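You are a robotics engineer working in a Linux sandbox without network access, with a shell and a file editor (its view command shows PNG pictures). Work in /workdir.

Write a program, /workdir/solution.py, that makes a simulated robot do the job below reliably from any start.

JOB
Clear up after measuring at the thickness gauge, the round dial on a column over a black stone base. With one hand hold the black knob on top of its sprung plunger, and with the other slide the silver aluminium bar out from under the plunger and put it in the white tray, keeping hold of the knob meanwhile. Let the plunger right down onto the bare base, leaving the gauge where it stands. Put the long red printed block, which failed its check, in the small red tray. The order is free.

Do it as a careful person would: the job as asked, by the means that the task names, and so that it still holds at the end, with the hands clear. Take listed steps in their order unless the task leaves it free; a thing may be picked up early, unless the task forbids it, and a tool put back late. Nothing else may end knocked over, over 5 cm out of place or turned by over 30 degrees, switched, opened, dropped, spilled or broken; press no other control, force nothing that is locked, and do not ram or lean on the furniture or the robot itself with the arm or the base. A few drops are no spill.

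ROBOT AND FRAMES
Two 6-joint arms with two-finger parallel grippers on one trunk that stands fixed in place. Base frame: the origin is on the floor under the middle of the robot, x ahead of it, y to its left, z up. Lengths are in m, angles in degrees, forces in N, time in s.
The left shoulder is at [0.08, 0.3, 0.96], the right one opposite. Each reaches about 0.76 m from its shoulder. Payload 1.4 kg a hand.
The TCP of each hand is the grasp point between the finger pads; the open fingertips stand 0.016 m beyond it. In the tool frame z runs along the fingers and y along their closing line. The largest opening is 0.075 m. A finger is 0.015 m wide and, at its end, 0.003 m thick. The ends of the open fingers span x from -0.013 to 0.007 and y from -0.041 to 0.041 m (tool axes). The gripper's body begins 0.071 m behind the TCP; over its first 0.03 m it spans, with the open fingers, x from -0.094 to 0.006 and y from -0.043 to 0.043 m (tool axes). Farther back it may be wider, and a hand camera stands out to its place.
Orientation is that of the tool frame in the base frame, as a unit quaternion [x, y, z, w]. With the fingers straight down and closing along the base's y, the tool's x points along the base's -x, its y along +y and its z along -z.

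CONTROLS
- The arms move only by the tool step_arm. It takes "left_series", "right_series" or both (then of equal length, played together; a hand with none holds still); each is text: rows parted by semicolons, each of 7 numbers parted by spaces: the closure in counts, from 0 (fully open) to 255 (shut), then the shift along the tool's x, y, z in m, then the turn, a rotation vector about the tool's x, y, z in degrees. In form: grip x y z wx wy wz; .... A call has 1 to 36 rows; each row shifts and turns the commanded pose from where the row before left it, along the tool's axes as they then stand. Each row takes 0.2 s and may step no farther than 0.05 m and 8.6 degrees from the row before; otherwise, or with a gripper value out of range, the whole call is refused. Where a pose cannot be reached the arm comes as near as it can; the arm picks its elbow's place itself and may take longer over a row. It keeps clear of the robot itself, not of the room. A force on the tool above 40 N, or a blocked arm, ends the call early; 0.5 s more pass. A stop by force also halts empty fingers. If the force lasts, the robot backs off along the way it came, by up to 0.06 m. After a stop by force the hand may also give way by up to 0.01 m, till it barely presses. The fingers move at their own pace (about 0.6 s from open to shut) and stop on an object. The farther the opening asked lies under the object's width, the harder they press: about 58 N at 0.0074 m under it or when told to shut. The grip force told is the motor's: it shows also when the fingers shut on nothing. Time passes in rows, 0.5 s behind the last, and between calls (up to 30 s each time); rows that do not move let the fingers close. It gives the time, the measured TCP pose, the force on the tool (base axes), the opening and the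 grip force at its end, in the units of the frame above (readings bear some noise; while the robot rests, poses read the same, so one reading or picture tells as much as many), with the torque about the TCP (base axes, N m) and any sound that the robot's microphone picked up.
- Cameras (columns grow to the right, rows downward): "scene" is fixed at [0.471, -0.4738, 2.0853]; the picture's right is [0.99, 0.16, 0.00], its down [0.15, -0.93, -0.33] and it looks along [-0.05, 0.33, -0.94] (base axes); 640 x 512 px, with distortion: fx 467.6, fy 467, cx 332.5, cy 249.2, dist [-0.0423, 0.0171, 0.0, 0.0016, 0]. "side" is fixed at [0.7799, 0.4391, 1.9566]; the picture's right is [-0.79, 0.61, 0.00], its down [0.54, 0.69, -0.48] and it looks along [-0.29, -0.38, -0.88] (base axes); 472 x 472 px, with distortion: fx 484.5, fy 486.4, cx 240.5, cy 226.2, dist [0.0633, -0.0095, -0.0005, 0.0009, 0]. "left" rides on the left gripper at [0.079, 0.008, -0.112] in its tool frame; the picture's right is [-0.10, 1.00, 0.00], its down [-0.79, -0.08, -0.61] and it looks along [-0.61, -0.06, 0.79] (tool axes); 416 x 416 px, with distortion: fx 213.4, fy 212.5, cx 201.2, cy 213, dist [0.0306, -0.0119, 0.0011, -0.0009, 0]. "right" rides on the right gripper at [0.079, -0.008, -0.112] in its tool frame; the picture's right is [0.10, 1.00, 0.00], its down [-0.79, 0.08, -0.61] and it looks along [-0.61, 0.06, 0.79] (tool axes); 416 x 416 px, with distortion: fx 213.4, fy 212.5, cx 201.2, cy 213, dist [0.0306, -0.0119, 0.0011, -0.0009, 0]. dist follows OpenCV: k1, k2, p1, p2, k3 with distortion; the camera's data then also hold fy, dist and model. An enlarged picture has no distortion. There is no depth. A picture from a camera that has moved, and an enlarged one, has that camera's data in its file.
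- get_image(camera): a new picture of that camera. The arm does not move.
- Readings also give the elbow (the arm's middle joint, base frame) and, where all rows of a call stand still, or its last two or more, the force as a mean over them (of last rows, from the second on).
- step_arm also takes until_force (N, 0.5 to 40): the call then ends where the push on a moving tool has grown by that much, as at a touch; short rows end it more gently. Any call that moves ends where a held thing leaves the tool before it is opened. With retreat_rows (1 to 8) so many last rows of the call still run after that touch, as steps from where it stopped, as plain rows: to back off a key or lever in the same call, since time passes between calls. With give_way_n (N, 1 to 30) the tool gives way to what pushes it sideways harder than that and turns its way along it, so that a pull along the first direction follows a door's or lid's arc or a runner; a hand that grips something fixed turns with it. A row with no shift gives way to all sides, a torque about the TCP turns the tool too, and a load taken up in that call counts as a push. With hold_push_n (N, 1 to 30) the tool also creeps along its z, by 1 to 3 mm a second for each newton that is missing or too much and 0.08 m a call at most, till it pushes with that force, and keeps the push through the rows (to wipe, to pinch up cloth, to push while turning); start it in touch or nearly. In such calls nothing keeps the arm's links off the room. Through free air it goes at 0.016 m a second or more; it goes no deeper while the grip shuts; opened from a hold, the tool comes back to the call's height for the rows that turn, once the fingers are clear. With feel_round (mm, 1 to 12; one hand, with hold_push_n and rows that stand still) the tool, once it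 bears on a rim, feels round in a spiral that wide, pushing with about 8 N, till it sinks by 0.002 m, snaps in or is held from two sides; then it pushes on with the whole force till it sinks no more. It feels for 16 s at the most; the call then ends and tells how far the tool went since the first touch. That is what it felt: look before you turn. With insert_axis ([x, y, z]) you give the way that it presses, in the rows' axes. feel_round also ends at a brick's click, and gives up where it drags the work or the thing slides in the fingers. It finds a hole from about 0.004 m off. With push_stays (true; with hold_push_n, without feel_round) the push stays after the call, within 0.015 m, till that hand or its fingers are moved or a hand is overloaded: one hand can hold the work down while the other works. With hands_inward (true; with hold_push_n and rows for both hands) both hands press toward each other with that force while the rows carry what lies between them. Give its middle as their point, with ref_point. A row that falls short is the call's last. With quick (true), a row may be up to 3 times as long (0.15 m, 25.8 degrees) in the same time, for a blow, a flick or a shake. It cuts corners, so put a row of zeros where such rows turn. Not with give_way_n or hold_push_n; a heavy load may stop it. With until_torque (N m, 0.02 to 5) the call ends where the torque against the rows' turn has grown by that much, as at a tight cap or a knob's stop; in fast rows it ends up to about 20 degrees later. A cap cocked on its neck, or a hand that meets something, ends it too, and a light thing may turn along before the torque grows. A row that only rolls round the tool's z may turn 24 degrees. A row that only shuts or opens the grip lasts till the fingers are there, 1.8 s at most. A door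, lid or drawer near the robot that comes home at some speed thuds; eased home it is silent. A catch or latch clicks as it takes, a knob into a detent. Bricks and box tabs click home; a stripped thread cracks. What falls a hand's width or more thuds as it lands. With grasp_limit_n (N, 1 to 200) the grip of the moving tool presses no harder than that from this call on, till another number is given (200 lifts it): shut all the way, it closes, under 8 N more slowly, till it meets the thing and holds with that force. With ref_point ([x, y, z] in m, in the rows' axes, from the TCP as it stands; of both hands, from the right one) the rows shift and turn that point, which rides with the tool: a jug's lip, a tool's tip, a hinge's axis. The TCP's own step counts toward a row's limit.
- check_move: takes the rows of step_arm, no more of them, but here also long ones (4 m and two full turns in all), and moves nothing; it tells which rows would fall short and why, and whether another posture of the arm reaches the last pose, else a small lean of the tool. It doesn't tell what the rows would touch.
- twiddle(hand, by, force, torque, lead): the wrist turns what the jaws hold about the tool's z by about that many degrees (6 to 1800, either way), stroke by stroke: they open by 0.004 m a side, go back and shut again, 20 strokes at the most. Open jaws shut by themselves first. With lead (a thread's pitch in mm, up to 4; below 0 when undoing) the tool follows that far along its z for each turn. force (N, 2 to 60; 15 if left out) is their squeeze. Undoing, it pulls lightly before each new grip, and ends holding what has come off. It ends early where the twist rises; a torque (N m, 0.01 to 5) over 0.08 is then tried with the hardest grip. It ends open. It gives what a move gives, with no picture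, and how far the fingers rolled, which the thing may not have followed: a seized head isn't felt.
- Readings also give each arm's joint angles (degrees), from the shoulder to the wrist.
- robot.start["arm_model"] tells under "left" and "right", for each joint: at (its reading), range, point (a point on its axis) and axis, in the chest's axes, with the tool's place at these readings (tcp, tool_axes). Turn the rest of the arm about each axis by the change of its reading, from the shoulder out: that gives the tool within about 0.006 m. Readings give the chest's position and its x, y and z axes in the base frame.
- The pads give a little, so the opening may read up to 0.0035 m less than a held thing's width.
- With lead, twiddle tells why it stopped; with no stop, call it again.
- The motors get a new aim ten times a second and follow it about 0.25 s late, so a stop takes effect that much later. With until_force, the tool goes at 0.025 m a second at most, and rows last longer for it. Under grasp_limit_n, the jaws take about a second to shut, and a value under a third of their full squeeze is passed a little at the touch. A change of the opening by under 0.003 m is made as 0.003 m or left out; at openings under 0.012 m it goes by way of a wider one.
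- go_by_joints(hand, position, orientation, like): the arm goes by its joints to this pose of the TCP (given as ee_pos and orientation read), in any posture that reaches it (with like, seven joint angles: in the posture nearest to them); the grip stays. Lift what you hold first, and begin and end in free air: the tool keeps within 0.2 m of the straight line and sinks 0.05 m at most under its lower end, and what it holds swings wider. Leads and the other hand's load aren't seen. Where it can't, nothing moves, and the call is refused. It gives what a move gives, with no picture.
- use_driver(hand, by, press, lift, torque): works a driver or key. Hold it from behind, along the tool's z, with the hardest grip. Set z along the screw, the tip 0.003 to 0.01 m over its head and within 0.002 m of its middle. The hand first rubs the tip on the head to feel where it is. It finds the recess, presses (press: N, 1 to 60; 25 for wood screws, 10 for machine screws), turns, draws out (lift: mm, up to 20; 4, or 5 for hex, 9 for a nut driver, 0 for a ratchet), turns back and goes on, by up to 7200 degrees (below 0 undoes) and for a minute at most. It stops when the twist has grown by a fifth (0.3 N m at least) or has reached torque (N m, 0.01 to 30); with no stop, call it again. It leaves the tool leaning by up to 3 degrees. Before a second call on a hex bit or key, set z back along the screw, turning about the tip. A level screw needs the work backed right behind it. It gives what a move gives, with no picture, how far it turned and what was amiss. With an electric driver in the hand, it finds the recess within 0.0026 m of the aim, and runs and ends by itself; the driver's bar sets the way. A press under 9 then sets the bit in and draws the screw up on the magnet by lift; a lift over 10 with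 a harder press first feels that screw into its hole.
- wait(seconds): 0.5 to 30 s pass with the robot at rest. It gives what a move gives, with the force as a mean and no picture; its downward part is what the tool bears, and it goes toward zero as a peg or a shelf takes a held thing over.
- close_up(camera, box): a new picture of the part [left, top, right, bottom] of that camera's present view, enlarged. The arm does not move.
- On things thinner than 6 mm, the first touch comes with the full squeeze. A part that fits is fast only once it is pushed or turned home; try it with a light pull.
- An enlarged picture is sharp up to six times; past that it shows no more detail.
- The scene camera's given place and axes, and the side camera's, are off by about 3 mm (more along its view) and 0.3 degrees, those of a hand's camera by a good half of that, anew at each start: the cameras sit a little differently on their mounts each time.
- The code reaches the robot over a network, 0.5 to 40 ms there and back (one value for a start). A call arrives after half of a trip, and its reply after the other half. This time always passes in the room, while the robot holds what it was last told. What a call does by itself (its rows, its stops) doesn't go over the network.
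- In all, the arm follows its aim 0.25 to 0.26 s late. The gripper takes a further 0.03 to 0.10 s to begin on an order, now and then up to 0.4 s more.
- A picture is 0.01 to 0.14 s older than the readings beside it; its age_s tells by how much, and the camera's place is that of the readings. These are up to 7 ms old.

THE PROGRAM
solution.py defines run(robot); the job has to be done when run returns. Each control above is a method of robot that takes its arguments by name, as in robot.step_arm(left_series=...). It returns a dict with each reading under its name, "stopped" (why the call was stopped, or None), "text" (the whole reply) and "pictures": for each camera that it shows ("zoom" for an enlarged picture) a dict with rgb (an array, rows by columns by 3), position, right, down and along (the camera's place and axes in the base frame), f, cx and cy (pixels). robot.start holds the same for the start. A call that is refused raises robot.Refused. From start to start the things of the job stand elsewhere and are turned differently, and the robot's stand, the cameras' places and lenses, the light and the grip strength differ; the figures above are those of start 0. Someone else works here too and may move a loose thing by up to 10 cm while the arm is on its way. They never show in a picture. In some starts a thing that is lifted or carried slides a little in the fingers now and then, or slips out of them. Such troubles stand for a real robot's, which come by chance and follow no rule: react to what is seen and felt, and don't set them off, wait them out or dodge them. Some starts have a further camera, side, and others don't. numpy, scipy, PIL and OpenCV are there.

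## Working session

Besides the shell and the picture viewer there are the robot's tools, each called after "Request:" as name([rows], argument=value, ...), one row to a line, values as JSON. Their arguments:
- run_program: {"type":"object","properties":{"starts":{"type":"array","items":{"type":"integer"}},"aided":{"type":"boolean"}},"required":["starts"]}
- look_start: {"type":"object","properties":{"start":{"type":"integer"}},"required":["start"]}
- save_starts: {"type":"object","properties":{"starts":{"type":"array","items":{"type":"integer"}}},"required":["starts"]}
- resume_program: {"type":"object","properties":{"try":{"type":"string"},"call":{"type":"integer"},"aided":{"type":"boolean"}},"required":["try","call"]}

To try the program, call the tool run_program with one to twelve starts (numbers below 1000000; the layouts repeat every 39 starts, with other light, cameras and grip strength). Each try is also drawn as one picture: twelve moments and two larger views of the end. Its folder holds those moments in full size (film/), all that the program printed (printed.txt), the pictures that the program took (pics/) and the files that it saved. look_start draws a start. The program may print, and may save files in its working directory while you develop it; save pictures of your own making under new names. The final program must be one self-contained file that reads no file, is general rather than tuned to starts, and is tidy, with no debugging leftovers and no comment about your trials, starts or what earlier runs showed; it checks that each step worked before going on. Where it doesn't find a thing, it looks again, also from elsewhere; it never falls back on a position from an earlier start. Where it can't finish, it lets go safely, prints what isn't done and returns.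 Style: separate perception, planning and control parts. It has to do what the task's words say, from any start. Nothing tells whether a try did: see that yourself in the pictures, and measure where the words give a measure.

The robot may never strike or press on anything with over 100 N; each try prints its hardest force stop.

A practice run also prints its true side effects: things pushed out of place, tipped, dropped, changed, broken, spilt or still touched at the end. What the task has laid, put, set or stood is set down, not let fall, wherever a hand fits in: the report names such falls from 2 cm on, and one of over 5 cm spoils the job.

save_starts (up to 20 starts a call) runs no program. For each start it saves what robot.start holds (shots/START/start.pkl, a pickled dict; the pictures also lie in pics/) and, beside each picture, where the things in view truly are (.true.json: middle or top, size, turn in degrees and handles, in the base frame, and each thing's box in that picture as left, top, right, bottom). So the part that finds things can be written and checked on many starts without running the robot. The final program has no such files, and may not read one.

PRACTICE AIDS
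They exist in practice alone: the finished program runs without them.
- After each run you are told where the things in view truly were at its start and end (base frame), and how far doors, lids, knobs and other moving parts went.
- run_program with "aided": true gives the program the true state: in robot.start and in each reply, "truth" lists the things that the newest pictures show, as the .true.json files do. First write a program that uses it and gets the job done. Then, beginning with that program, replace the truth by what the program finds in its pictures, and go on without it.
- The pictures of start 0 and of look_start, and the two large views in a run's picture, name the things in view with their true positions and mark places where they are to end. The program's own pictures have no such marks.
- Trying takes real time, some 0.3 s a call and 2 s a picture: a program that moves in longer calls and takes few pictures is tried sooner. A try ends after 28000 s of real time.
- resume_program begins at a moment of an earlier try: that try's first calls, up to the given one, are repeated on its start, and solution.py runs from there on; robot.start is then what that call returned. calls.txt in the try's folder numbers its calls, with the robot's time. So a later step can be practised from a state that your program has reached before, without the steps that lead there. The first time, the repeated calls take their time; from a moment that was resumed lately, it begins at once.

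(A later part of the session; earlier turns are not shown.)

```bash
cd /workdir/dev; cat src/30_eyes.py src/40_paths.py
```

```text
# ======================================================================================
# Perception: where the hands and the things truly are
# ======================================================================================

ERROR_SPREAD = np.array([1.0, 1.2, 1.2, 2.5, 2.5, 1.5] + [0.005] * 3 + [0.7] * 3)
ERROR_DRIFT = np.array([0.4, 0.3, 0.3, 1.0, 1.0, 0.7] + [0.003] * 3 + [0.5] * 3)
SURE = 0.4                         # share of a thing's edges that a picture has to bear out


class Calibration:
    """A Kalman filter over the errors of one arm, which drift as its posture changes."""

    def __init__(self, side, q):
        self.arm, self.posture = Arm(side), q
        self.covariance = np.diag(ERROR_SPREAD ** 2)
        self.mount = None          # correction of the camera's place, in the tool frame

    def slopes(self, q):
        """How the tool shifts and turns with each error."""
        here = self.arm.tool(q)
        others = (Arm(self.arm.side, self.arm.errors + step) for step in np.diag(0.01 * ERROR_SPREAD))
        return np.array([np.concatenate(difference(here, arm.tool(q))) for arm in others]).T / (0.01 * ERROR_SPREAD)

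    def doubt(self, q):
        """Six shifts and turns by which the tool may be off in this posture."""
        travelled = np.linalg.norm(q - self.posture)
        self.covariance = self.covariance + np.diag(ERROR_DRIFT ** 2) * min(0.06 + travelled / 60, 1.5)
        self.posture, slopes = q, self.slopes(q)
        return np.linalg.cholesky(slopes @ self.covariance @ slopes.T)

    def learn(self, true_pose, doubt, remaining):
        """Takes in a measured pose of the tool, and the covariance that remains of the doubt."""
        gain = self.covariance @ self.slopes(self.posture).T @ np.linalg.inv(doubt @ doubt.T)
        for _ in range(4):
            miss = np.concatenate(difference(self.arm.tool(self.posture), true_pose))
            self.arm = Arm(self.arm.side, self.arm.errors + gain @ miss)
        self.covariance = self.covariance - gain @ doubt @ (np.eye(6) - remaining) @ (gain @ doubt).T


def gauge_with_parts(T):
    """The gauge as after measuring: the bar lies across the base, under the plunger."""
    return [GAUGE.at(T), PLUNGER.at(T @ standing(PLUNGER_X, 0, 0, STONE + BAR.size[2])),
            BAR.at(T @ standing(PLUNGER_X + 0.003, 0, 90, STONE))]


def own_freedoms(things, spread):
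    """How things may lie other than thought; a gauge comes first, and takes its parts along."""
    groups = []
    for k, thing in enumerate(things):
        along, across = thing.pose[:3, 0], thing.pose[:3, 1]
        if thing.name == "plunger":
            groups.append(Freedoms([k], thing.middle, np.r_[spread * Z, 0, 0, 0]))
        elif k > 0 and things[0].name == "gauge":
            groups.append(Freedoms([k], thing.middle, [np.r_[2 * spread * along, 0, 0, 0],
                                                       np.r_[spread / 2 * across, 0, 0, 0], np.r_[0, 0, 0, 2 * Z]]))
    return groups + [sliding(range(len(things)), things[0].middle, spread, 500 * spread)]


class Eyes:
    """Keeps the poses of the things, by name, and brings them up to date from pictures."""

    def __init__(self, rig):
        self.rig, self.things = rig, {}
        self.overhead = [camera for camera in ("scene", "side") if camera in rig.robot.start["pictures"]]

    def __getitem__(self, kind):
        return self.things[kind.name]

    def knows(self, kind):
        return kind.name in self.things

    def keep(self, *things):
        self.things.update({thing.name: thing for thing in things})

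    def forget(self, kind):
        self.things.pop(kind.name, None)

    def others(self, *kinds):
        return [thing for name, thing in self.things.items() if name not in [kind.name for kind in kinds]]

    def placed(self, picture, camera):
        """Puts a hand's camera where it truly is, for a picture that has it where it is read."""
        hand = self.rig.hands.get(camera)
        if hand:
            mount = pose() if hand.calibration.mount is None else hand.calibration.mount
            picture.move(hand.pose @ mount @ inverse(hand.read_pose))
        return picture

    def frame(self, camera, points, margin):
        """The part of a camera's view that holds the points, with a margin round them."""
        whole = Picture(self.rig.robot.start["pictures"][camera])
        if camera in self.rig.hands:
            hand = self.rig.hands[camera]
            whole.move(hand.read_pose @ inverse(hand.first_pose))
        if points is None:
            return [0, 0, *whole.size.tolist()]
        uv = self.placed(whole, camera).project(points)
        span = np.ptp(uv, axis=0) + 2 * margin * whole.f / max(np.median(whole.depth(points)), 0.1)
        size = whole.size * np.clip((span / whole.size).max(), 0.2, 1)
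        corner = np.clip((uv.min(0) + uv.max(0) - size) / 2, 0, whole.size - size)
        return np.concatenate([corner, corner + size]).astype(int).tolist()

    def picture(self, camera, points=None, margin=0.0):
        """A close-up of some points, or the whole view, with what the robot covers in it marked."""
        reply = self.rig.robot.close_up(camera=camera, box=self.frame(camera, points, margin))
        picture = self.placed(Picture(reply["pictures"]["zoom"]), camera)
        for side, hand in self.rig.hands.items():
            for finger in (-1, 1):
                points = apply(hand.pose, finger_points(FINGER, hand.opening, finger))
                if (picture.depth(points) > 0.02).all():
                    picture.fill(picture.covered, points)
            body = carried(hand.pose, PALM) if side == camera else hand.spheres() + (0, 0, 0, 0.008)
            for *centre, radius in body[picture.depth(body[:, :3]) > 0.04]:
                column, row = picture.project(np.array(centre)).astype(int).tolist()
                cv2.circle(picture.covered, (column, row), int(radius * picture.f / picture.depth(centre)), 1, -1)
        picture.covered = cv2.dilate(picture.covered, np.ones((7, 7), np.uint8))
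        return picture

    def blockers(self, things):
        return self.others(*things) + [hand.held for hand in self.rig.hands.values() if hand.load]

    def examine(self, camera, things, spread):
        """Fits things in a close-up. Gives them, back on their level, and how sure that is."""
        picture = self.picture(camera, np.vstack([thing.corners() for thing in things]), 3 * spread + 0.01)
        errors = (0.005, 2.0) if camera in self.rig.hands else (0.004, 0.15)
        freedoms = own_freedoms(things, spread) + [floating(range(len(things)), picture.eye, *errors)]
        fit = Fit(picture, things, freedoms, self.blockers(things)).solved()
        first = fit.things[0]
        place = picture.on_level(picture.project(first.middle), things[0].middle[2])
        levelled = standing(*place[:2], yaw_of(first.pose), things[0].pose[2, 3]) @ inverse(first.pose)
        sure = fit.support[0] * min(fit.seen[0] / 60, colour_share(picture, first) / 0.6, 1)
        return [thing.at(levelled @ thing.pose) for thing in fit.things], sure

    def search(self, kind, camera):
        """Looks for a thing all over the bench."""
        best, surest = None, SURE
        for guess in candidates(self.picture(camera), kind, 8):
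            if any(apart(guess.pose, other.pose)[0] < 0.03 for other in self.others(kind)):
                continue
            things, sure = self.examine(camera, gauge_with_parts(guess.pose) if kind is GAUGE else [guess], 0.008)
            if sure > surest:
                best, surest = things, sure
            if surest > 0.55:
                break
        if best:
            self.keep(*best)
        return bool(best)

    def find(self, kind, cameras=None):
        """Checks that a thing is where it was; else searches for it, with one camera after another."""
        for camera in cameras or self.overhead:
            if self.knows(kind):
                (thing,), sure = self.examine(camera, [self[kind]], 0.008)
                if sure > 0.55:
                    self.keep(thing)
                    return True
            if self.search(kind, camera):
                return True
        return False

    def measure_mount(self, hand):
        """Finds from the open fingers how the hand's camera sits."""
        fingers = FINGERS.at(hand.pose)
        picture = self.picture(hand.side, apply(hand.pose, np.vstack([wire.points for wire in FINGERS.solids])), 0.005)
        picture.covered[:] = 0
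        fit = Fit(picture, [fingers], [floating([0], picture.eye, 0.0012, 0.12)]).solved()
        if fit.score > SURE:
            hand.calibration.mount = inverse(fit.things[0].pose) @ hand.pose

    def look(self, hand, *kinds, spread=0.002):
        """Measures with the hand's camera where the hand truly is beside the first of these
        things, how the things lie, and how its load sits. False if the first is not there."""
        if hand.calibration.mount is None and hand.opening > OPEN - 0.001:
            self.measure_mount(hand)
        things, load = [self[kind] for kind in kinds], [hand.held] if hand.load else []
        here, doubt = hand.pose, hand.calibration.doubt(hand.joints)
        freedoms = own_freedoms(things, spread) + [Freedoms(range(len(things)), here[:3, 3], doubt.T)]
        if load:
            play = np.array([0.004, 0.0007, 0.004, 1.5, 5, 1.5])
            freedoms.insert(0, Freedoms([len(things)], apply(here, PAD), np.kron(np.eye(2), here[:3, :3].T) * play[:, None]))
        margin = 0.01 + 2 * np.linalg.norm(doubt[:3], axis=1).max()
        picture = self.picture(hand.side, np.vstack([thing.corners() for thing in things + load]), margin)
        fit = Fit(picture, things + load, freedoms, self.others(*kinds)).solved()
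        if fit.seen[0] < 30 or fit.support[0] < SURE or colour_share(picture, fit.things[0], load) < 0.5:
            return False
        error = freedoms[-1].motion(fit.amounts[-6:])
        hand.calibration.learn(inverse(error) @ here, doubt, np.linalg.inv(fit.certainty)[-6:, -6:])
        self.keep(*(thing.at(inverse(error) @ thing.pose) for thing in fit.things[:len(things)]))
        if load and fit.support[-1] > SURE:
            hand.load = hand.load.at(inverse(here) @ fit.things[-1].pose)
        return True


# ======================================================================================
# Planning: free space and paths
# ======================================================================================

REST = np.array([0, -15, 110, 55, 90, 0.0])
# The gauge stands at the bench's front edge. In its frame: the strip that is worked on, and
# behind it the room that is left to small parts and to machines.
WORK_STRIP = (-0.08, 0.21)
BACK_OF_BENCH = Thing("back of the bench", None, (3, 3, 0), [
    Box((WORK_STRIP[1], 1), (-1.2, 1.2), (0, 0.045)), Box((0.32, 1), (-1.2, 1.2), (0, 0.5))])


class Space:
    """What an arm has to keep clear of: the bench, things, and the other arm."""

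    def __init__(self, things, other=None):
        self.things = things
        self.other = None if other is None else other[other[:, 3] > 0]

    def gaps(self, spheres):
        centres, radii = spheres[:, :3], spheres[:, 3]
        gaps = centres[:, 2] - BENCH
        for thing in self.things:
            near = np.linalg.norm(centres - thing.middle, axis=1) < np.linalg.norm(thing.size) / 2 + 0.1
            if near.any():
                gaps[near] = np.minimum(gaps[near], thing.distance(centres[near]))
        if self.other is not None:
            spans = np.linalg.norm(centres[:, None] - self.other[:, :3], axis=2) - self.other[:, 3]
            gaps = np.minimum(gaps, spans.min(1))
        return gaps - radii

    def clearance(self, arm, q, hand):
        """The least distance of the arm from anything, its own upper links included."""
        spheres = arm.spheres(q, hand)
        own, links = spheres[:len(hand)], spheres[len(hand):len(hand) + 11]
        spans = np.linalg.norm(own[:, None, :3] - links[:, :3], axis=2) - links[:, 3] - own[:, 3:]
        return min(self.gaps(np.vstack([own, spheres[len(hand) + 3:]])).min(), spans.min() + 0.03)


def passable(arm, ends, hand, space, margin):
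    """A test for the postures on a way: they keep the margin, or less where they are near an
    end that itself lies closer to things."""
    gaps = [(arm.tool(q), space.clearance(arm, q, hand)) for q in ends]

    def allowed(q):
        if joint_room(q) < min(1.5, *map(joint_room, ends)):
            return False
        T = arm.tool(q)
        least = min(margin, *(0.7 * gap - 0.001 + 0.12 * apart(T, end)[0] for end, gap in gaps))
        return space.clearance(arm, q, hand) >= least

    return allowed


def find_path(arm, start, goal, hand, space, margin=0.03):
    """Corner points of a free path in joint space, or None."""
    allowed = passable(arm, (start, goal), hand, space, margin)

    def free(a, b):
        count = int(np.abs((b - a) * (1, 1, 1, 0.6, 0.5, 0.3)).max() / 1.5) + 2
        shares = np.linspace(0, 1, count + 1)[1:-1]
        return all(allowed(a + (b - a) * share) for share in shares[np.argsort(np.abs(shares - 0.5))])

    def length(*corners):
        return sum(np.linalg.norm((b - a) * (1, 1, 1, 0.5, 0.4, 0.25)) for a, b in zip(corners, corners[1:]))

    if free(start, goal):
        return [start, goal]
    random = np.random.default_rng(0)
    vias = [REST]
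    for _ in range(400):
        share = np.clip(random.uniform(-0.3, 1.3), 0, 1)
        scatter = random.standard_normal(6) * (15, 20, 20, 20, 15, 15) * random.random()
        vias.append(np.clip(start + (goal - start) * share + scatter, JOINT_LOW + 4, JOINT_HIGH - 4))
    first, last = [], []
    for via in sorted(filter(allowed, vias), key=lambda via: length(start, via, goal))[:120]:
        onward, back = free(via, goal), free(start, via)
        if onward and back:
            return [start, via, goal]
        first += [via] * back
        last += [via] * onward
    for a, b in sorted(itertools.product(first, last), key=lambda pair: length(start, *pair, goal))[:80]:
        if free(a, b):
            return [start, a, b, goal]
    return None


def low_path(arm, start, goal, hand, space, margin=0.012):
    """A path on which the TCP goes straight, arching no higher than it has to, or None."""
    allowed = passable(arm, (start, goal), hand, space, margin)
    a, b = arm.tool(start)[:3, 3], arm.tool(goal)[:3, 3]
    shares = np.linspace(0, 1, int(np.abs(goal - start).max() / 2) + 8)[1:-1]
    for arch in (0, 0.01, 0.02, 0.035, 0.06):
        path = [arm.joints(pose(arm.tool(start + (goal - start) * share)[:3, :3],
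                                a + (b - a) * share + arch * np.sin(np.pi * share) ** 0.6 * Z)) for share in shares]
        if all(map(allowed, path)):
            return [start, *path, goal]
    return None


def straight_path(arm, start, goal):
    """A path on which the tool goes straight to a pose, or None."""
    first = arm.tool(start)
    path = [arm.joints(between(first, goal, share)) for share in np.linspace(0, 1, 9)[1:]]
    return [start, *path] if min(map(joint_room, path)) > min(0, joint_room(start) - 1) else None


def eased(arm, path, pace):
    """Postures along a path, at most pace (m) apart at the tool, starting and ending softly."""
    fine = np.vstack([np.linspace(a, b, int(np.abs(b - a).max() / 3) + 1, endpoint=False)
                      for a, b in zip(path, path[1:])] + [path[-1]])
    poses = [arm.tool(q) for q in fine]
    spans = np.array(list(itertools.starmap(apart, zip(poses, poses[1:])))) / (pace, 170 * pace)
    spans = np.maximum(spans.max(1), np.abs(np.diff(fine, axis=0)).max(1) / (250 * pace))
    effort = np.concatenate([[0], np.cumsum(spans + 1e-6)])
    for count in itertools.count(1):
        speed = np.minimum(np.minimum(np.arange(count) + 1, count - np.arange(count)) / 3, 1)
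        if speed.sum() >= effort[-1]:
            marks = np.cumsum(speed) / speed.sum() * effort[-1]
            return np.array([np.interp(marks, effort, angles) for angles in fine.T]).T
```

```bash
cd /workdir/dev; cat src/45_plans.py src/50_control.py
```

```text
# ======================================================================================
# Planning: where to look from, how to take hold and how to set down
# ======================================================================================

HOVER = 0.009                      # of fingers or load over what they are about to go down beside
GRIP_DEPTH = 0.013                 # of the fingertips under a thing's top
KNOB_LIFT = 0.012
LET_GO = 0.007                     # how much wider than a thing the fingers open inside a tray

Grasp = collections.namedtuple("Grasp", "tool width opening")     # tool: in the thing's frame


def strain(q):
    """Cost of a posture; it grows toward the ends of the joints' ranges."""
    if joint_room(q) < 2.5:
        return np.inf
    return ((6 / np.minimum(q - JOINT_LOW, JOINT_HIGH - q)) ** 2).sum()


def strain_over(arm, T, shift):
    """The greater strain of a pose and of that pose shifted."""
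    return max(strain(arm.joints(T)), strain(arm.joints(shifted(T, shift))))


def crowding(gap, least=0.002):
    return (0.004 / gap) ** 2 if gap > least else np.inf


def cheapest(options, extra):
    """The best of (cost, option) pairs and its whole cost; extra(option) is the part of the
    cost that is slow to work out."""
    best, least = None, np.inf
    for cost, option in sorted(options, key=lambda pair: pair[0]):
        if cost >= least:
            break
        cost += extra(option)
        if cost < least:
            best, least = option, cost
    return best, least


def pinch(rotation, place, tips):
    """The tool with its pads over a place and its lowest fingertip at the given height."""
    lowest = (finger_points(FINGER[:2], 0, 1) @ rotation[2]).min()
    return pose(rotation, (*(place - rotation[:2] @ PAD), tips - lowest))


def viewpoint(arm, point, heading, pitch, space):
    """A posture with the fingers pointing at a point from a safe distance, about as given."""
    straight = (arm.heading_to(point) - heading + 180) % 360 - 180
    options = []
    for back, share, steepness in itertools.product((0.08, 0.1, 0.13, 0.16, 0.2), np.linspace(0, 1, 6), (0, -10, 10, -20)):
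        rotation = tool_rotation(heading + share * straight, pitch + share * (50 - pitch) + steepness)
        q = arm.joints(pose(rotation, point - back * rotation[:, 2]))
        options.append((strain(q) + 20 * back + share + abs(steepness) / 30, q))
    hand = hand_spheres(OPEN)
    return cheapest(options, lambda q: crowding(space.clearance(arm, q, hand), 0.035))[0]


def grasps(thing):
    """Ways to pinch a lying thing from above, across its width or across its length."""
    for heading, pitch in itertools.product((0, 90, 180, 270), range(34, 125, 5)):
        width = thing.size[1 if heading % 180 == 0 else 0]
        if width < OPEN:
            tool = pinch(tool_rotation(heading, pitch), np.zeros(2), thing.size[2] - GRIP_DEPTH)
            for opening in sorted({min(width + room, OPEN) for room in (0.012, 0.026)}):
                yield Grasp(tool, width, opening)


def grasp_strain(arm, thing, grasp):
    """Cost of a grasp before crowding; it favours room beside the fingers and a steep hand."""
    return (strain_over(arm, thing.pose @ grasp.tool, 0.03 * Z) + 0.008 / (grasp.opening - grasp.width)
            + ((heading_and_pitch(grasp.tool)[1] - 65) / 45) ** 2)


def grasp_crowding(arm, thing, grasp, space):
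    hand = hand_spheres(grasp.opening, 0.005, 0.004)
    return crowding(space.clearance(arm, arm.joints(thing.pose @ grasp.tool), hand))


def beds(kind, tray):
    """The ways in which a thing lies in the middle of a tray with play all round: (yaw, play)."""
    yaws = np.arange(0, 360, 3)
    plays = np.array([(tray.size[:2] / 2 - TRAY_WALL - np.abs(turn(Z, yaw)[:2, :2]) @ kind.size[:2] / 2).min()
                      for yaw in yaws])
    return [(yaw, play) for yaw, play in zip(yaws, plays) if play > 0.62 * plays.max()]


def placement(arm, load, width, tray, space, near=None):
    """The tool's pose for letting go of its load as low in a tray as the fingers can follow,
    and its cost. The load's pose is that in the tool frame."""
    floor, rim = tray.pose[2, 3] + TRAY_FLOOR, tray.pose[2, 3] + tray.size[2]
    options = []
    for yaw, play in beds(load, tray):
        level = standing(0, 0, yaw_of(tray.pose) + yaw) @ inverse(load.pose)
        for tilt in (0, 5, -5, 10, 15, 20) if play > 0.005 else (0,):
            T = pose(turn(level[:3, 1], tilt)) @ level
            tilted = load.at(T @ load.pose)
            T = shifted(T, (*(tray.pose[:2, 3] - tilted.middle[:2]), floor - tilted.corners()[:, 2].min()))
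            fall = apply(T, load.middle)[2] - floor - load.size[2] / 2
            cost = strain_over(arm, T, (rim - floor + HOVER) * Z) + fall / 0.008 + (0.003 / play) ** 2
            options.append((cost + (0 if near is None else apart(T, near)[1] / 15), (T, min(play / 3, 0.003))))
    hand = hand_spheres(width + LET_GO, 0.003, 0.005)

    def rise(option):
        spheres = carried(option[0], hand)
        return next((up for up in np.arange(0, 0.017, 0.001)
                     if space.gaps(spheres + (0, 0, up, 0)).min() > option[1]), np.inf)

    best, cost = cheapest(options, lambda option: rise(option) / 0.008)
    return (shifted(best[0], rise(best) * Z) if best else None), cost


def stopover(arm, load, tray, space, bench, origin):
    """The tool's pose for setting its load down on the bench, near the origin, so that it can
    be taken anew in a way that serves for the tray; and its cost."""
    suited = [grasp for grasp in grasps(load) if grasp.opening > grasp.width + 0.02
              and placement(arm, load.at(inverse(grasp.tool)), grasp.width, tray, space)[1] < 4]
    if not suited:
        return None, np.inf
    beside, options = apply(inverse(bench), origin)[1], []
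    for x, y, yaw in itertools.product(WORK_STRIP[0] + np.array([0.06, 0.09, 0.13]),
                                       beside + np.linspace(-0.2, 0.2, 9), range(0, 360, 15)):
        T = bench @ standing(x, y, yaw, 0)
        options.append((strain_over(arm, T @ inverse(load.pose), 0.03 * Z) + 4 * np.linalg.norm(T[:2, 3] - origin[:2]), T))
    hand = hand_spheres(OPEN, padding=0.004)

    def extra(T):
        if (min(thing.distance(T[None, :3, 3])[0] for thing in space.things) < load.size[0] / 2 + 0.03
                or space.clearance(arm, arm.joints(T @ inverse(load.pose)), hand) < 0.005):
            return np.inf
        return cheapest([(grasp_strain(arm, load.at(T), grasp), grasp) for grasp in suited],
                        lambda grasp: grasp_crowding(arm, load.at(T), grasp, space))[1]

    best, cost = cheapest(options, extra)
    return (None if best is None else best @ inverse(load.pose)), cost


def choose_grasp(arm, thing, tray, space, bench, near=None):
    """The best grasp that also serves to lay the thing in the tray; failing that, the best one
    that serves for a stopover; or None."""
    options = [(grasp_strain(arm, thing, grasp) + (0 if near is None else apart(thing.pose @ grasp.tool, near)[1] / 15),
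                grasp) for grasp in grasps(thing)]
    options = [(cost + grasp_crowding(arm, thing, grasp, space), grasp) for cost, grasp in options if cost < np.inf]
    best, cost = cheapest(options, lambda grasp: placement(arm, thing.at(inverse(grasp.tool)), grasp.width, tray, space)[1])
    if cost < 6:
        return best
    for cost, grasp in sorted(options, key=lambda pair: pair[0])[:3]:
        if cost + stopover(arm, thing.at(inverse(grasp.tool)), tray, space, bench, thing.middle)[1] < np.inf:
            return grasp
    return best


def knob_grasp(arm, plunger, space):
    """The tool's pose for holding the knob, in the plunger's frame, and its cost."""
    knob = apply(plunger.pose, KNOB_HEIGHT * Z)
    options = []
    for swing, pitch in itertools.product((0, -15, 15, -30, 30), (15, 5, 25, -5)):
        rotation = tool_rotation(arm.heading_to(knob) + swing, pitch)
        T = pose(rotation, knob - rotation @ (PAD / 2))
        options.append((max(strain_over(arm, T, KNOB_LIFT * Z), strain_over(arm, T, -BAR.size[2] * Z))
                        + abs(swing) / 60 + abs(pitch - 15) / 60, T))
    hand = hand_spheres(OPEN)
    best, cost = cheapest(options, lambda T: crowding(space.clearance(arm, arm.joints(T), hand) / 4))
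    return (None if best is None else inverse(plunger.pose) @ best), cost


def end_grasp(arm, bar, space):
    """A grasp of the bar by one of its ends, from along its length, and its cost."""
    width, options = bar.size[1], []
    for end, pitch, inset in itertools.product((-1, 1), range(24, 52, 2), (0.012, 0.016, 0.02)):
        tool = pinch(tool_rotation(90 + 90 * end, pitch), np.array([end * (bar.size[0] / 2 - inset), 0]), 0.005)
        cost = strain_over(arm, bar.pose @ tool, 0.05 * end * bar.pose[:3, 0])
        options.append((cost + 0.003 / inset + ((pitch - 39) / 8) ** 2, Grasp(tool, width, width + 0.02)))
    hand = hand_spheres(width + 0.02, 0.005)

    def extra(grasp):
        T = bar.pose @ grasp.tool
        over_top = hand[apply(grasp.tool, hand[:, :3])[:, 2] + hand[:, 3] > bar.size[2]]
        gaps = [space.gaps(carried(shifted(T, -way * np.cross(T[:3, 1], Z)), over_top)).min() for way in (0, 0.03, 0.06)]
        return 4 * crowding(min(gaps)) + grasp_crowding(arm, bar, grasp, space) / 10

    return cheapest(options, extra)


# ======================================================================================
# Control: moving the arms and working the fingers
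# ======================================================================================

ROWS_PER_CALL = 36
TRAVEL, CARRY, CREEP = 0.04, 0.02, 0.008                       # paces, in m a row
FRICTION_LAG = np.array([0.2, 0.55, 0.45, 0.35, 0.28, 0.28])   # degrees that a joint trails by
FINE_STEPS = np.array([0.5, 0.2, 0.4, 0.6, 0.6, 0.6])          # the shoulder sticks: spare it
READING_WEIGHTS = np.diag([1 / 0.0001] * 3 + [1 / 0.07] * 3)


class Setback(Exception):
    """A step did not work out."""


def strictness(T, along, across, up, angle=1.5):
    """Weights for missing a pose, from what may be missed along the hand's heading, along its
    closing line and upward (m), and in angle (degrees)."""
    axes = np.array([np.cross(T[:3, 1], Z) / along, T[:3, 1] / across, Z / up])
    return np.block([[axes, np.zeros((3, 3))], [np.zeros((3, 3)), np.eye(3) / angle]])


class Hand:
    """One arm with its gripper. Poses are true ones, as far as the calibration knows them."""

    def __init__(self, rig, side):
        self.rig, self.side = rig, side
        self.nominal = Arm(side)
        self.read()
        self.first_pose = self.read_pose
        self.calibration = Calibration(side, self.joints)
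        self.closure, self.load = 0, None                      # load: a thing, in the tool frame
        self.restart()

    def read(self):
        readings = self.rig.readings
        rotation = Rotation.from_quat(readings[self.side + "_orientation"]).as_matrix()
        self.read_pose = pose(rotation, readings[self.side + "_ee_pos"])
        rounded = np.delete(readings[self.side + "_joint angles"], 2)
        self.joints = self.nominal.nudged(rounded, self.read_pose, READING_WEIGHTS, np.full(6, 0.1))
        self.opening = readings[self.side + "_grip_width"]

    def restart(self):
        """Takes the place where the arm stands for the one that it was told."""
        self.aim, self.sag, self.way = self.read_pose, np.zeros(6), np.zeros(6)

    @property
    def arm(self):
        return self.calibration.arm

    @property
    def pose(self):
        return self.arm.tool(self.joints)

    @property
    def held(self):
        return self.load.at(self.pose @ self.load.pose)

    def shape(self):
        """Spheres round the hand and its load, in the tool frame."""
        spheres = hand_spheres(self.opening)
        return np.vstack([spheres, as_spheres(self.load.edges(Z, 0.008)[0])]) if self.load else spheres

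    def spheres(self):
        return self.arm.spheres(self.joints, self.shape())

    def send(self, aims, **options):
        rows = []
        for aim in aims:
            step, self.aim = inverse(self.aim) @ aim, aim
            spin = np.degrees(Rotation.from_matrix(step[:3, :3]).as_rotvec())
            rows.append("%d %.5f %.5f %.5f %.3f %.3f %.3f" % (self.closure, *step[:3, 3], *spin))
        for first in range(0, len(rows), ROWS_PER_CALL):
            series = {self.side + "_series": ";".join(rows[first:first + ROWS_PER_CALL])}
            stopped = self.rig.step(**series, **options)
            if stopped:
                self.restart()
                raise Setback(f"the {self.side} arm was stopped: {stopped}")

    def follow(self, postures):
        """Goes through postures. Each joint is told to go farther than it is meant to, by its
        friction and by what it was last seen to sag."""
        orders, last = [], self.joints
        for q in postures:
            turning = np.abs(q - last) > 0.04
            self.way, last = np.where(turning, np.sign(q - last), self.way), np.where(turning, q, last)
            orders.append(np.clip(q + self.sag + FRICTION_LAG * self.way, JOINT_LOW, JOINT_HIGH))
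        self.send([self.nominal.tool(order) for order in orders + orders[-1:]])
        self.sag = orders[-1] - self.joints - FRICTION_LAG * self.way

    def move(self, path, pace):
        if path is None:
            raise Setback(f"the {self.side} arm has no free way")
        self.follow(eased(self.arm, path, pace))

    def glide(self, goal, pace=CREEP):
        self.move(straight_path(self.arm, self.joints, goal), pace)

    def miss(self, goal, weights):
        return np.abs(weights @ np.concatenate(difference(self.pose, goal))).max()

    def settle(self, goal, weights, tries=6):
        """Corrects the pose in small steps until it is within the weights of the goal."""
        for _ in range(tries):
            if self.miss(goal, weights) <= 1:
                break
            self.follow([self.arm.nudged(self.joints, goal, weights, FINE_STEPS)])

    def open(self, opening=OPEN):
        self.closure, self.load = int(round(255 * (1 - min(opening / OPEN, 1)))), None
        self.send([self.aim] * 2)

    def shut(self, force):
        self.closure = 255
        self.send([self.aim] * 3, grasp_limit_n=force)

    def grips(self, width, slack=0.004):
        return self.closure == 255 and -0.005 < self.opening - width < slack


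class Rig:
    """The robot with its latest readings."""

    def __init__(self, robot):
        self.robot, self.readings = robot, robot.start
        self.hands = {side: Hand(self, side) for side in ("left", "right")}

    def other(self, hand):
        return self.hands["left" if hand.side == "right" else "right"]

    def step(self, **arguments):
        """Calls step_arm; gives why it was stopped, if it was."""
        try:
            self.readings = self.robot.step_arm(**arguments)
        except self.robot.Refused as refusal:
            return str(refusal)
        for hand in self.hands.values():
            hand.read()
        return self.readings["stopped"]
```

```bash
cd /workdir/dev; cat src/60_job.py hooks.py mk.sh dbg.py fv.py fl.py
```

```text
# ======================================================================================
# The job
# ======================================================================================

FIRM_GRIP, KNOB_GRIP = 40, 20      # N


def lies_in(thing, tray):
    """Whether a thing lies flat on the floor of a tray."""
    own = apply(inverse(tray.pose), thing.corners())
    return (np.abs(own[:, :2]) < tray.size[:2] / 2 + 0.002).all() and own[:, 2].max() < thing.size[2] + 0.009


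class Job:
    def __init__(self, robot):
        self.rig = Rig(robot)
        self.eyes = Eyes(self.rig)
        self.left, self.right = self.rig.hands["left"], self.rig.hands["right"]

    # ---- getting about

    def space(self, hand, *ignored):
        things = self.eyes.others(*ignored)
        if self.eyes.knows(GAUGE):
            things.append(BACK_OF_BENCH.at(self.eyes[GAUGE].pose))
        return Space(things, self.rig.other(hand).spheres())

    def travel(self, hand, q):
        """Goes to a posture clear of everything; with a load, as low as it can."""
        if q is None:
            raise Setback(f"the {hand.side} arm does not reach that far")
        way = (hand.arm, hand.joints, q, hand.shape(), self.space(hand))
        if hand.load:
            hand.move(low_path(*way) or find_path(*way, 0.012), CARRY)
        else:
            hand.move(find_path(*way) or find_path(*way, 0.012), TRAVEL)

    def park(self, hand, swing=0):
        self.travel(hand, REST + (swing, 0, 0, 0, 0, 0))

    def locate(self, kind):
        """Finds a thing from above; if need be, with the free arms out of the way."""
        for swing in (None, 0, -45):
            for hand in self.rig.hands.values():
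                if swing is not None and hand.closure < 255:
                    self.park(hand, swing)
            if self.eyes.find(kind):
                return self.eyes[kind]
        raise Setback(f"the {kind.name} is not to be seen")

    def look(self, hand, *kinds, spread=0.002):
        if not self.eyes.look(hand, *kinds, spread=spread):
            raise Setback(f"the {kinds[0].name} is not where it was")

    def view(self, hand, point, T, *kinds):
        """Looks at things from a distance, with the hand turned about as in the pose T."""
        self.travel(hand, viewpoint(hand.arm, point, *heading_and_pitch(T), self.space(hand)))
        self.look(hand, *kinds, spread=0.003)

    def align(self, hand, wanted, tolerances, *kinds):
        """Looks and corrects until the hand is seen to be at the pose that wanted() gives."""
        for _ in range(5):
            weights = strictness(wanted(), *tolerances)
            if apart(hand.pose, wanted())[0] > 0.008:
                hand.glide(wanted())
            hand.settle(wanted(), 1.4 * weights)
            self.look(hand, *kinds, spread=0.001)
            if hand.miss(wanted(), weights) <= 1:
                return

    # ---- picking and placing

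    def pick(self, hand, kind, tray):
        """Takes a thing off the bench."""
        def choose(near=None):
            grasp = choose_grasp(hand.arm, self.eyes[kind], self.eyes[tray], self.space(hand, kind),
                                 self.eyes[GAUGE].pose, near)
            if grasp is None:
                raise Setback(f"the {kind.name} cannot be reached")
            return grasp

        def over(height):
            return shifted(self.eyes[kind].pose @ grasp.tool, height * Z)

        grasp = choose()
        self.view(hand, self.eyes[kind].middle, over(0), kind)
        grasp = choose(near=over(0))
        hand.open(grasp.opening)
        self.travel(hand, hand.arm.joints(over(GRIP_DEPTH + HOVER)))
        across = np.clip((grasp.opening - grasp.width) / 6, 0.0008, 0.002)
        self.align(hand, lambda: over(GRIP_DEPTH + HOVER), (0.003, across, 0.003), kind)
        hand.glide(over(0))
        hand.settle(over(0), strictness(over(0), 0.003, 2 * across, 0.0015), tries=3)
        if abs(hand.pose[2, 3] - over(0)[2, 3]) > 0.005:
            raise Setback(f"the fingers did not come down beside the {kind.name}")
        self.take(hand, kind, grasp.width)
        hand.glide(shifted(hand.pose, 0.025 * Z))
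        self.check_load(hand, grasp.width)

    def take(self, hand, kind, width):
        hand.shut(FIRM_GRIP)
        if not hand.grips(width):
            raise Setback(f"the {kind.name} is not between the fingers")
        load = self.eyes[kind].at(inverse(hand.pose) @ self.eyes[kind].pose)
        hand.load = load.at(shifted(load.pose, -load.middle[1] * Y))
        self.eyes.forget(kind)

    def check_load(self, hand, width):
        if not hand.grips(width):
            raise Setback(f"the {hand.load.name} has slipped out of the fingers")

    def let_go(self, hand, width):
        self.eyes.keep(hand.held)
        hand.open(width + LET_GO)
        hand.glide(shifted(hand.pose, 0.035 * Z))

    def lay(self, hand, tray):
        """Lays the load in a tray; False if this grasp does not serve for that."""
        width = hand.opening
        kind = hand.load

        def goal():
            nonlocal near
            near, cost = placement(hand.arm, hand.load, width + 0.001, self.eyes[tray], self.space(hand), near)
            if near is None:
                raise Setback(f"the {kind.name} cannot be laid in the {tray.name}")
            return near

        def over(height):
            T = goal()
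            return shifted(T, (BENCH + tray.size[2] + height - kind.at(T @ hand.load.pose).corners()[:, 2].min()) * Z)

        near, cost = placement(hand.arm, hand.load, width + 0.001, self.eyes[tray], self.space(hand))
        if cost > 6:
            return False
        self.travel(hand, hand.arm.joints(over(2 * HOVER)))
        self.check_load(hand, width)
        self.look(hand, tray, spread=0.003)
        play = max(play for _, play in beds(kind, self.eyes[tray]))
        self.align(hand, lambda: over(HOVER), (play / 3, play / 2, 0.003), tray)
        T = goal()
        hand.glide(T)
        hand.settle(T, strictness(T, play / 1.5, play, 0.002), tries=2)
        self.check_load(hand, width)
        if hand.pose[2, 3] > T[2, 3] + 0.006:
            raise Setback(f"the {kind.name} did not go down into the {tray.name}")
        self.let_go(hand, width)
        return True

    def stop_over(self, hand, tray):
        """Sets the load down on the bench where it can be taken anew."""
        T, _ = stopover(hand.arm, hand.load, self.eyes[tray], self.space(hand), self.eyes[GAUGE].pose, hand.held.middle)
        if T is None:
            raise Setback(f"the {tray.name} cannot be reached")
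        width = hand.opening
        self.travel(hand, hand.arm.joints(shifted(T, 0.025 * Z)))
        hand.glide(shifted(T, -0.006 * Z))
        self.let_go(hand, width)

    def put(self, hand, kind, tray):
        for _ in range(3):
            if not hand.load:
                self.locate(tray)
                self.locate(kind)
                self.pick(hand, kind, tray)
            if self.lay(hand, tray):
                return
            self.stop_over(hand, tray)
            self.eyes.keep(kind.at(standing(*self.eyes[kind].middle[:2], yaw_of(self.eyes[kind].pose))))

    # ---- the gauge

    def hold_knob(self, hand):
        def knob(back=0.0):
            T = self.eyes[PLUNGER].pose @ grip
            return shifted(T, -back * T[:3, 2])

        grip, _ = knob_grasp(hand.arm, self.eyes[PLUNGER], self.space(hand, PLUNGER))
        hand.open()
        gauge = self.eyes[GAUGE]
        self.view(hand, gauge.middle + 0.02 * Z, pose(tool_rotation(heading_and_pitch(knob())[0], 42)), GAUGE, PLUNGER, BAR)
        self.travel(hand, hand.arm.joints(knob(0.045)))
        self.look(hand, PLUNGER, GAUGE)
        self.align(hand, knob, (0.003, 0.001, 0.002), PLUNGER, GAUGE)
        hand.shut(KNOB_GRIP)
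        if not hand.grips(KNOB_WIDTH):
            raise Setback("the knob is not between the fingers")

    def move_plunger(self, hand, by, tries):
        goal = shifted(hand.pose, by * Z)
        hand.glide(goal, 0.004)
        hand.settle(goal, strictness(goal, 0.003, 0.002, 0.002), tries)

    def slide_bar_out(self, hand):
        def end(back=0.0):
            T = self.eyes[BAR].pose @ grasp.tool
            return shifted(T, -back * np.cross(T[:3, 1], Z))

        grasp, _ = end_grasp(hand.arm, self.eyes[BAR], self.space(hand, BAR))
        self.view(hand, end()[:3, 3], end(), GAUGE, BAR, PLUNGER)
        grasp, _ = end_grasp(hand.arm, self.eyes[BAR], self.space(hand, BAR))
        hand.open(grasp.opening)
        self.travel(hand, hand.arm.joints(shifted(end(0.035), 0.01 * Z)))
        self.look(hand, GAUGE, BAR, PLUNGER)
        self.align(hand, end, (0.002, 0.0015, 0.002), GAUGE, BAR, PLUNGER)
        return grasp, end

    def run(self):
        for hand in (self.right, self.left):
            hand.move([hand.joints, REST + (hand.joints[0], 0, 0, 0, 0, 0)], TRAVEL)
        for kind in (GAUGE, RED_TRAY, WHITE_TRAY, BLOCK):
            self.locate(kind)
        self.put(self.right, BLOCK, RED_TRAY)
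        self.park(self.right)
        self.locate(WHITE_TRAY)
        self.hold_knob(self.right)
        hand = self.left
        grasp, end = self.slide_bar_out(hand)
        first = end()
        out = -np.cross(first[:3, 1], Z)
        start = self.right.pose
        self.move_plunger(self.right, KNOB_LIFT, 4)
        self.take(hand, BAR, 0.02)
        hand.glide(shifted(first, 0.031 * out))
        self.eyes.keep(hand.held)
        hand.open(grasp.opening)
        hand.glide(first)
        self.look(hand, GAUGE, BAR, PLUNGER)
        hand.settle(first, strictness(first, 0.002, 0.0015, 0.002))
        self.take(hand, BAR, 0.02)
        hand.glide(shifted(first, 0.04 * out))
        hand.glide(shifted(first, 0.06 * out + 0.018 * Z))
        self.lay(hand, WHITE_TRAY)
        self.park(hand)
        hand = self.right
        self.move_plunger(hand, start[2, 3] - 0.0235 - hand.pose[2, 3], 1)
        hand.open()
        hand.glide(shifted(hand.pose, -0.05 * hand.pose[:3, 2]), CARRY)
        self.park(hand)


def run(robot):
    Job(robot).run()


# ---------------- dev hooks
import pickle,time,traceback
np.set_printoptions(precision=4,suppress=True,linewidth=200)
_L={'follow':[],'fits':[],'pic':None,'n':0,'rig':None,'truth':None}
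def _wrap(cls,name,after=None,before=None):
    old=getattr(cls,name)
    def new(self,*a,**k):
        if before: before(self,*a,**k)
        r=old(self,*a,**k)
        if after: after(self,r,*a,**k)
        return r
    setattr(cls,name,new)
def _t(): return '%6.1f'%_L['rig'].readings['t']
def _nm(a): return ','.join(getattr(x,'name',getattr(x,'side','')) for x in a if hasattr(x,'name') or hasattr(x,'side'))
def _rig(self,r,robot): _L['rig']=self
_wrap(Rig,'__init__',_rig)
def _step(self,r,**k):
    ex=[f'{a}: {b}' for a,b in self.readings.items() if a=='stopped' and b or 'reach' in a or 'sound' in a or 'hear' in a]
    if r or ex: print(_t(),'  !!',r,ex)
_wrap(Rig,'step',_step)
def _fol(self,r,post):
    _L['follow'].append((self.side,_L['rig'].readings['t'],np.array(post),self.joints,self.way,self.sag,self.closure,_L['rig'].readings[self.side+'_contact_force']))
_wrap(Hand,'follow',_fol)
def _set0(self,*a,**k): _L['n']=len(_L['follow']);_L['m']=difference(self.pose,a[0])[0]
def _set(self,r,goal,w,*a,**k):
    print(_t(),'   settle',self.side[0],len(_L['follow'])-_L['n'],np.round(1000*_L['m'],1),'->',np.round(1000*difference(self.pose,goal)[0],1),'%.1f'%self.miss(goal,w))
_wrap(Hand,'settle',_set,_set0)
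def _grip(self,r,*a): print(_t(),'   grip',self.side[0],a,'%.1f'%(1000*self.opening),_L['rig'].readings[self.side+'_grip_force'])
_wrap(Hand,'shut',_grip)
def _sol(self,r,*a):
    p=self.picture;_L['last']=r
    uv=r.linearised(r.amounts,4)[0]
    im=p.rgb[:,:,::-1].copy();im[p.covered>0]=(im[p.covered>0]*0.8+np.array([50,20,0])).astype(np.uint8)
    for u,v in uv: cv2.circle(im,(int(u*16),int(v*16)),10,(0,255,0),-1,cv2.LINE_AA,4)
    k=len(_L['fits']);cv2.putText(im,f'{k} {_t()} {r.things[0].name} {r.support[0]:.2f}',(4,16),0,0.55,(255,0,255),2)
    cv2.imwrite(f'fit{k:03d}.jpg',im)
    _L['fits'].append(dict(t=_L['rig'].readings['t'],rgb=cv2.imencode('.png',p.rgb)[1],cov=cv2.imencode('.png',p.covered)[1],eye=p.eye,axes=p.axes,f=p.f,centre=p.centre,start=[(t.name,t.pose) for t in self.start],end=[(t.name,t.pose) for t in r.things],fr=[(g.members,g.pivot,g.twists) for g in self.freedoms],bl=[(t.name,t.pose) for t in self.blockers],support=r.support,seen=r.seen))
_wrap(Fit,'solved',_sol)
def _lk0(self,hand,*a,**k): _L['p0']=hand.pose
def _lk(self,r,hand,*kinds,**k):
    F=_L['last'];sh,sp=difference(_L['p0'],hand.pose)
    print(_t(),f'  look#{len(_L["fits"])-1}',hand.side[0],_nm(kinds),r,np.round(F.support,2),F.seen,'corr',np.round(sh*1000,1),np.round(sp,1),'own',np.round(F.amounts[:-6],1))
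_wrap(Eyes,'look',_lk,_lk0)
def _ex(self,r,cam,things,spread): print(_t(),f'  examine#{len(_L["fits"])-1}',cam,things[0].name,'%.2f'%r[1],np.round(r[0][0].middle,3),'%.0f'%yaw_of(r[0][0].pose),np.round(_L['last'].support,2))
_wrap(Eyes,'examine',_ex)
def _mm(self,r,hand): print(_t(),'  mount',hand.side,'%.2f'%_L['last'].score,None if hand.calibration.mount is None else np.round(1000*hand.calibration.mount[:3,3],1))
_wrap(Eyes,'measure_mount',_mm)
for _n in [n for n in vars(Job) if not n.startswith('_') and n not in('space','travel','look','check_load','run')]:
    _wrap(Job,_n,None,(lambda n:lambda self,*a,**k:print(_t(),n,_nm(a)))(_n))
_si=Setback.__init__
def _sb(self,*a): print(_t(),'SETBACK',*a);Exception.__init__(self,*a)
Setback.__init__=_sb
_run=run
def run(robot):
    t=time.time()
    try: _run(robot)
    except Exception: traceback.print_exc(file=__import__('sys').stdout)
    finally:
        pickle.dump({k:_L[k] for k in('follow','fits')},open('log.pkl','wb'));print('real %.0f s, cpu %.0f'%(time.time()-t,time.process_time()))
#!/bin/bash
cd /workdir/dev; if [ "$1" = final ]; then cat src/*.py > ../solution.py; else cat src/*.py hooks.py > ../solution.py; fi; python -c "import ast;ast.parse(open('/workdir/solution.py').read())"; wc -l ../solution.py
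import sys,json,glob,pickle,time,os
import numpy as np,cv2
np.set_printoptions(precision=4,suppress=True,linewidth=170)
def source(upto='99'):
    return ''.join(open(f).read() for f in sorted(glob.glob('/workdir/dev/src/*.py')) if os.path.basename(f)[:2]<=upto)
exec(compile(source(),'solution_src','exec'),globals())
def loadpic(f):
    f=f.rsplit('.',1)[0] if f.endswith(('.png','.json')) else f
    d=json.load(open(f+'.json'));d['rgb']=cv2.imread(f+'.png')[:,:,::-1].copy();return Picture(d)
def draw(pic,things,blockers=(),scale=2,im=None,col=(0,255,0)):
    if im is None:
        im=pic.rgb[:,:,::-1].copy();im[pic.covered>0]=(im[pic.covered>0]*0.7+np.array([70,30,0])).astype(np.uint8)
        im=cv2.resize(im,None,fx=scale,fy=scale,interpolation=cv2.INTER_CUBIC)
    if things:
        uv=Fit(pic,things,[],blockers).linearised(np.zeros(0),4)[0]
        for u,v in (uv+0.5)*scale-0.5: cv2.circle(im,(int(round(u*16)),int(round(v*16))),int(8*scale),col,-1,cv2.LINE_AA,4)
    return im
def grid(ims,cols,out,size=None):
    if size: ims=[cv2.resize(i,None,fx=size/max(i.shape[:2]),fy=size/max(i.shape[:2]),interpolation=cv2.INTER_AREA) for i in ims]
    h=max(i.shape[0] for i in ims);w=max(i.shape[1] for i in ims)
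    ims=[np.pad(i,((0,h-i.shape[0]),(0,w-i.shape[1]),(0,0))) for i in ims]
    while len(ims)%cols: ims.append(np.zeros_like(ims[0]))
    cv2.imwrite(out,np.vstack([np.hstack(ims[i:i+cols]) for i in range(0,len(ims),cols)]))
def shot_truth(s):
    T={}
    for f in glob.glob(f'/workdir/shots/{s%39}/pics/*.true.json'):
        for t in json.load(open(f))['things']: T[t['name']]=t
    return T
def true_things(T):
    b=T['profile offcut'];k=T['thickness gauge lifting knob'];yaw=b['yaw']+90
    g=np.array(k['centre'])-turn(Z,yaw)@[PLUNGER_X,0,0] if 'thickness gauge' not in T else T['thickness gauge']['centre']
    G=standing(g[0],g[1],yaw)
    o={'gauge':GAUGE.at(G),'plunger':PLUNGER.at(G@pose(place=(PLUNGER_X,0,STONE+k['now']))),'bar':BAR.at(standing(*b['centre'][:2],b['yaw'],b['foot_top_z'][0]))}
    for n,th,dy in(('flake tray',WHITE_TRAY,90),('rough printed block',BLOCK,90),('red parts tray',RED_TRAY,0)):
        o[th.name]=th.at(standing(*T[n]['centre'][:2],T[n]['yaw']+dy))
    return o
KINDS={k.name:k for k in(GAUGE,PLUNGER,BAR,BLOCK,WHITE_TRAY,RED_TRAY,FINGERS)}
def runlog(n):
    d=sorted(glob.glob('/workdir/runs/'+n+'*'))[-1];return pickle.load(open(d+'/log.pkl','rb'))
def fitpic(e):
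    p=Picture(dict(rgb=cv2.imdecode(e['rgb'],1),position=e['eye'],right=e['axes'][0],down=e['axes'][1],along=e['axes'][2],f=e['f'],cx=e['centre'][0]+.5,cy=e['centre'][1]+.5));p.covered=cv2.imdecode(e['cov'],0);return p
th_=lambda l:[KINDS[n].at(T) for n,T in l]
def gam(im,g=0.6): return (255*(im/255.)**g).astype(np.uint8)
import sys,cv2,numpy as np,glob
sys.path.insert(0,'/workdir/dev')
d=sys.argv[1];size=int(sys.argv[2]);ks=sys.argv[3:]
d=sorted(glob.glob('/workdir/runs/'+d+'*'))[-1]
ims=[cv2.imread(f'{d}/fit{int(k):03d}.jpg') for k in ks]
ims=[cv2.resize(i,None,fx=size/i.shape[0],fy=size/i.shape[0],interpolation=cv2.INTER_AREA) for i in ims]
cols=max(1,1500//max(i.shape[1] for i in ims));w=max(i.shape[1] for i in ims)
ims=[np.pad(i,((0,size-i.shape[0]),(0,w-i.shape[1]),(0,0))) for i in ims];cols=min(cols,len(ims))
while len(ims)%cols: ims.append(0*ims[0])
cv2.imwrite('/workdir/view/a.png',np.vstack([np.hstack(ims[i:i+cols]) for i in range(0,len(ims),cols)]))
from cal1 import *
d=sorted(glob.glob('/workdir/runs/'+sys.argv[1]+'*'))[-1];L=pickle.load(open(d+'/log.pkl','rb'));last={}
t0,t1=map(float,sys.argv[2:4]) if len(sys.argv)>2 else (0,1e9)
np.set_printoptions(formatter={'float':lambda v:'%5.2f'%v})
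for side,t,post,q,way,sag,cl,F in L['follow']:
    if t0<=t<=t1:
        A=arms[side]
        print(side[0],t,len(post),'want',np.clip(post[-1]-last.get(side,q),-9.9,9.9),'err',q-post[-1],'lag',sag+FRICTION_LAG*way,'mm',np.round(1000*difference(A.tool(post[-1]),A.tool(q))[0]).astype(int))
    last[side]=q
```

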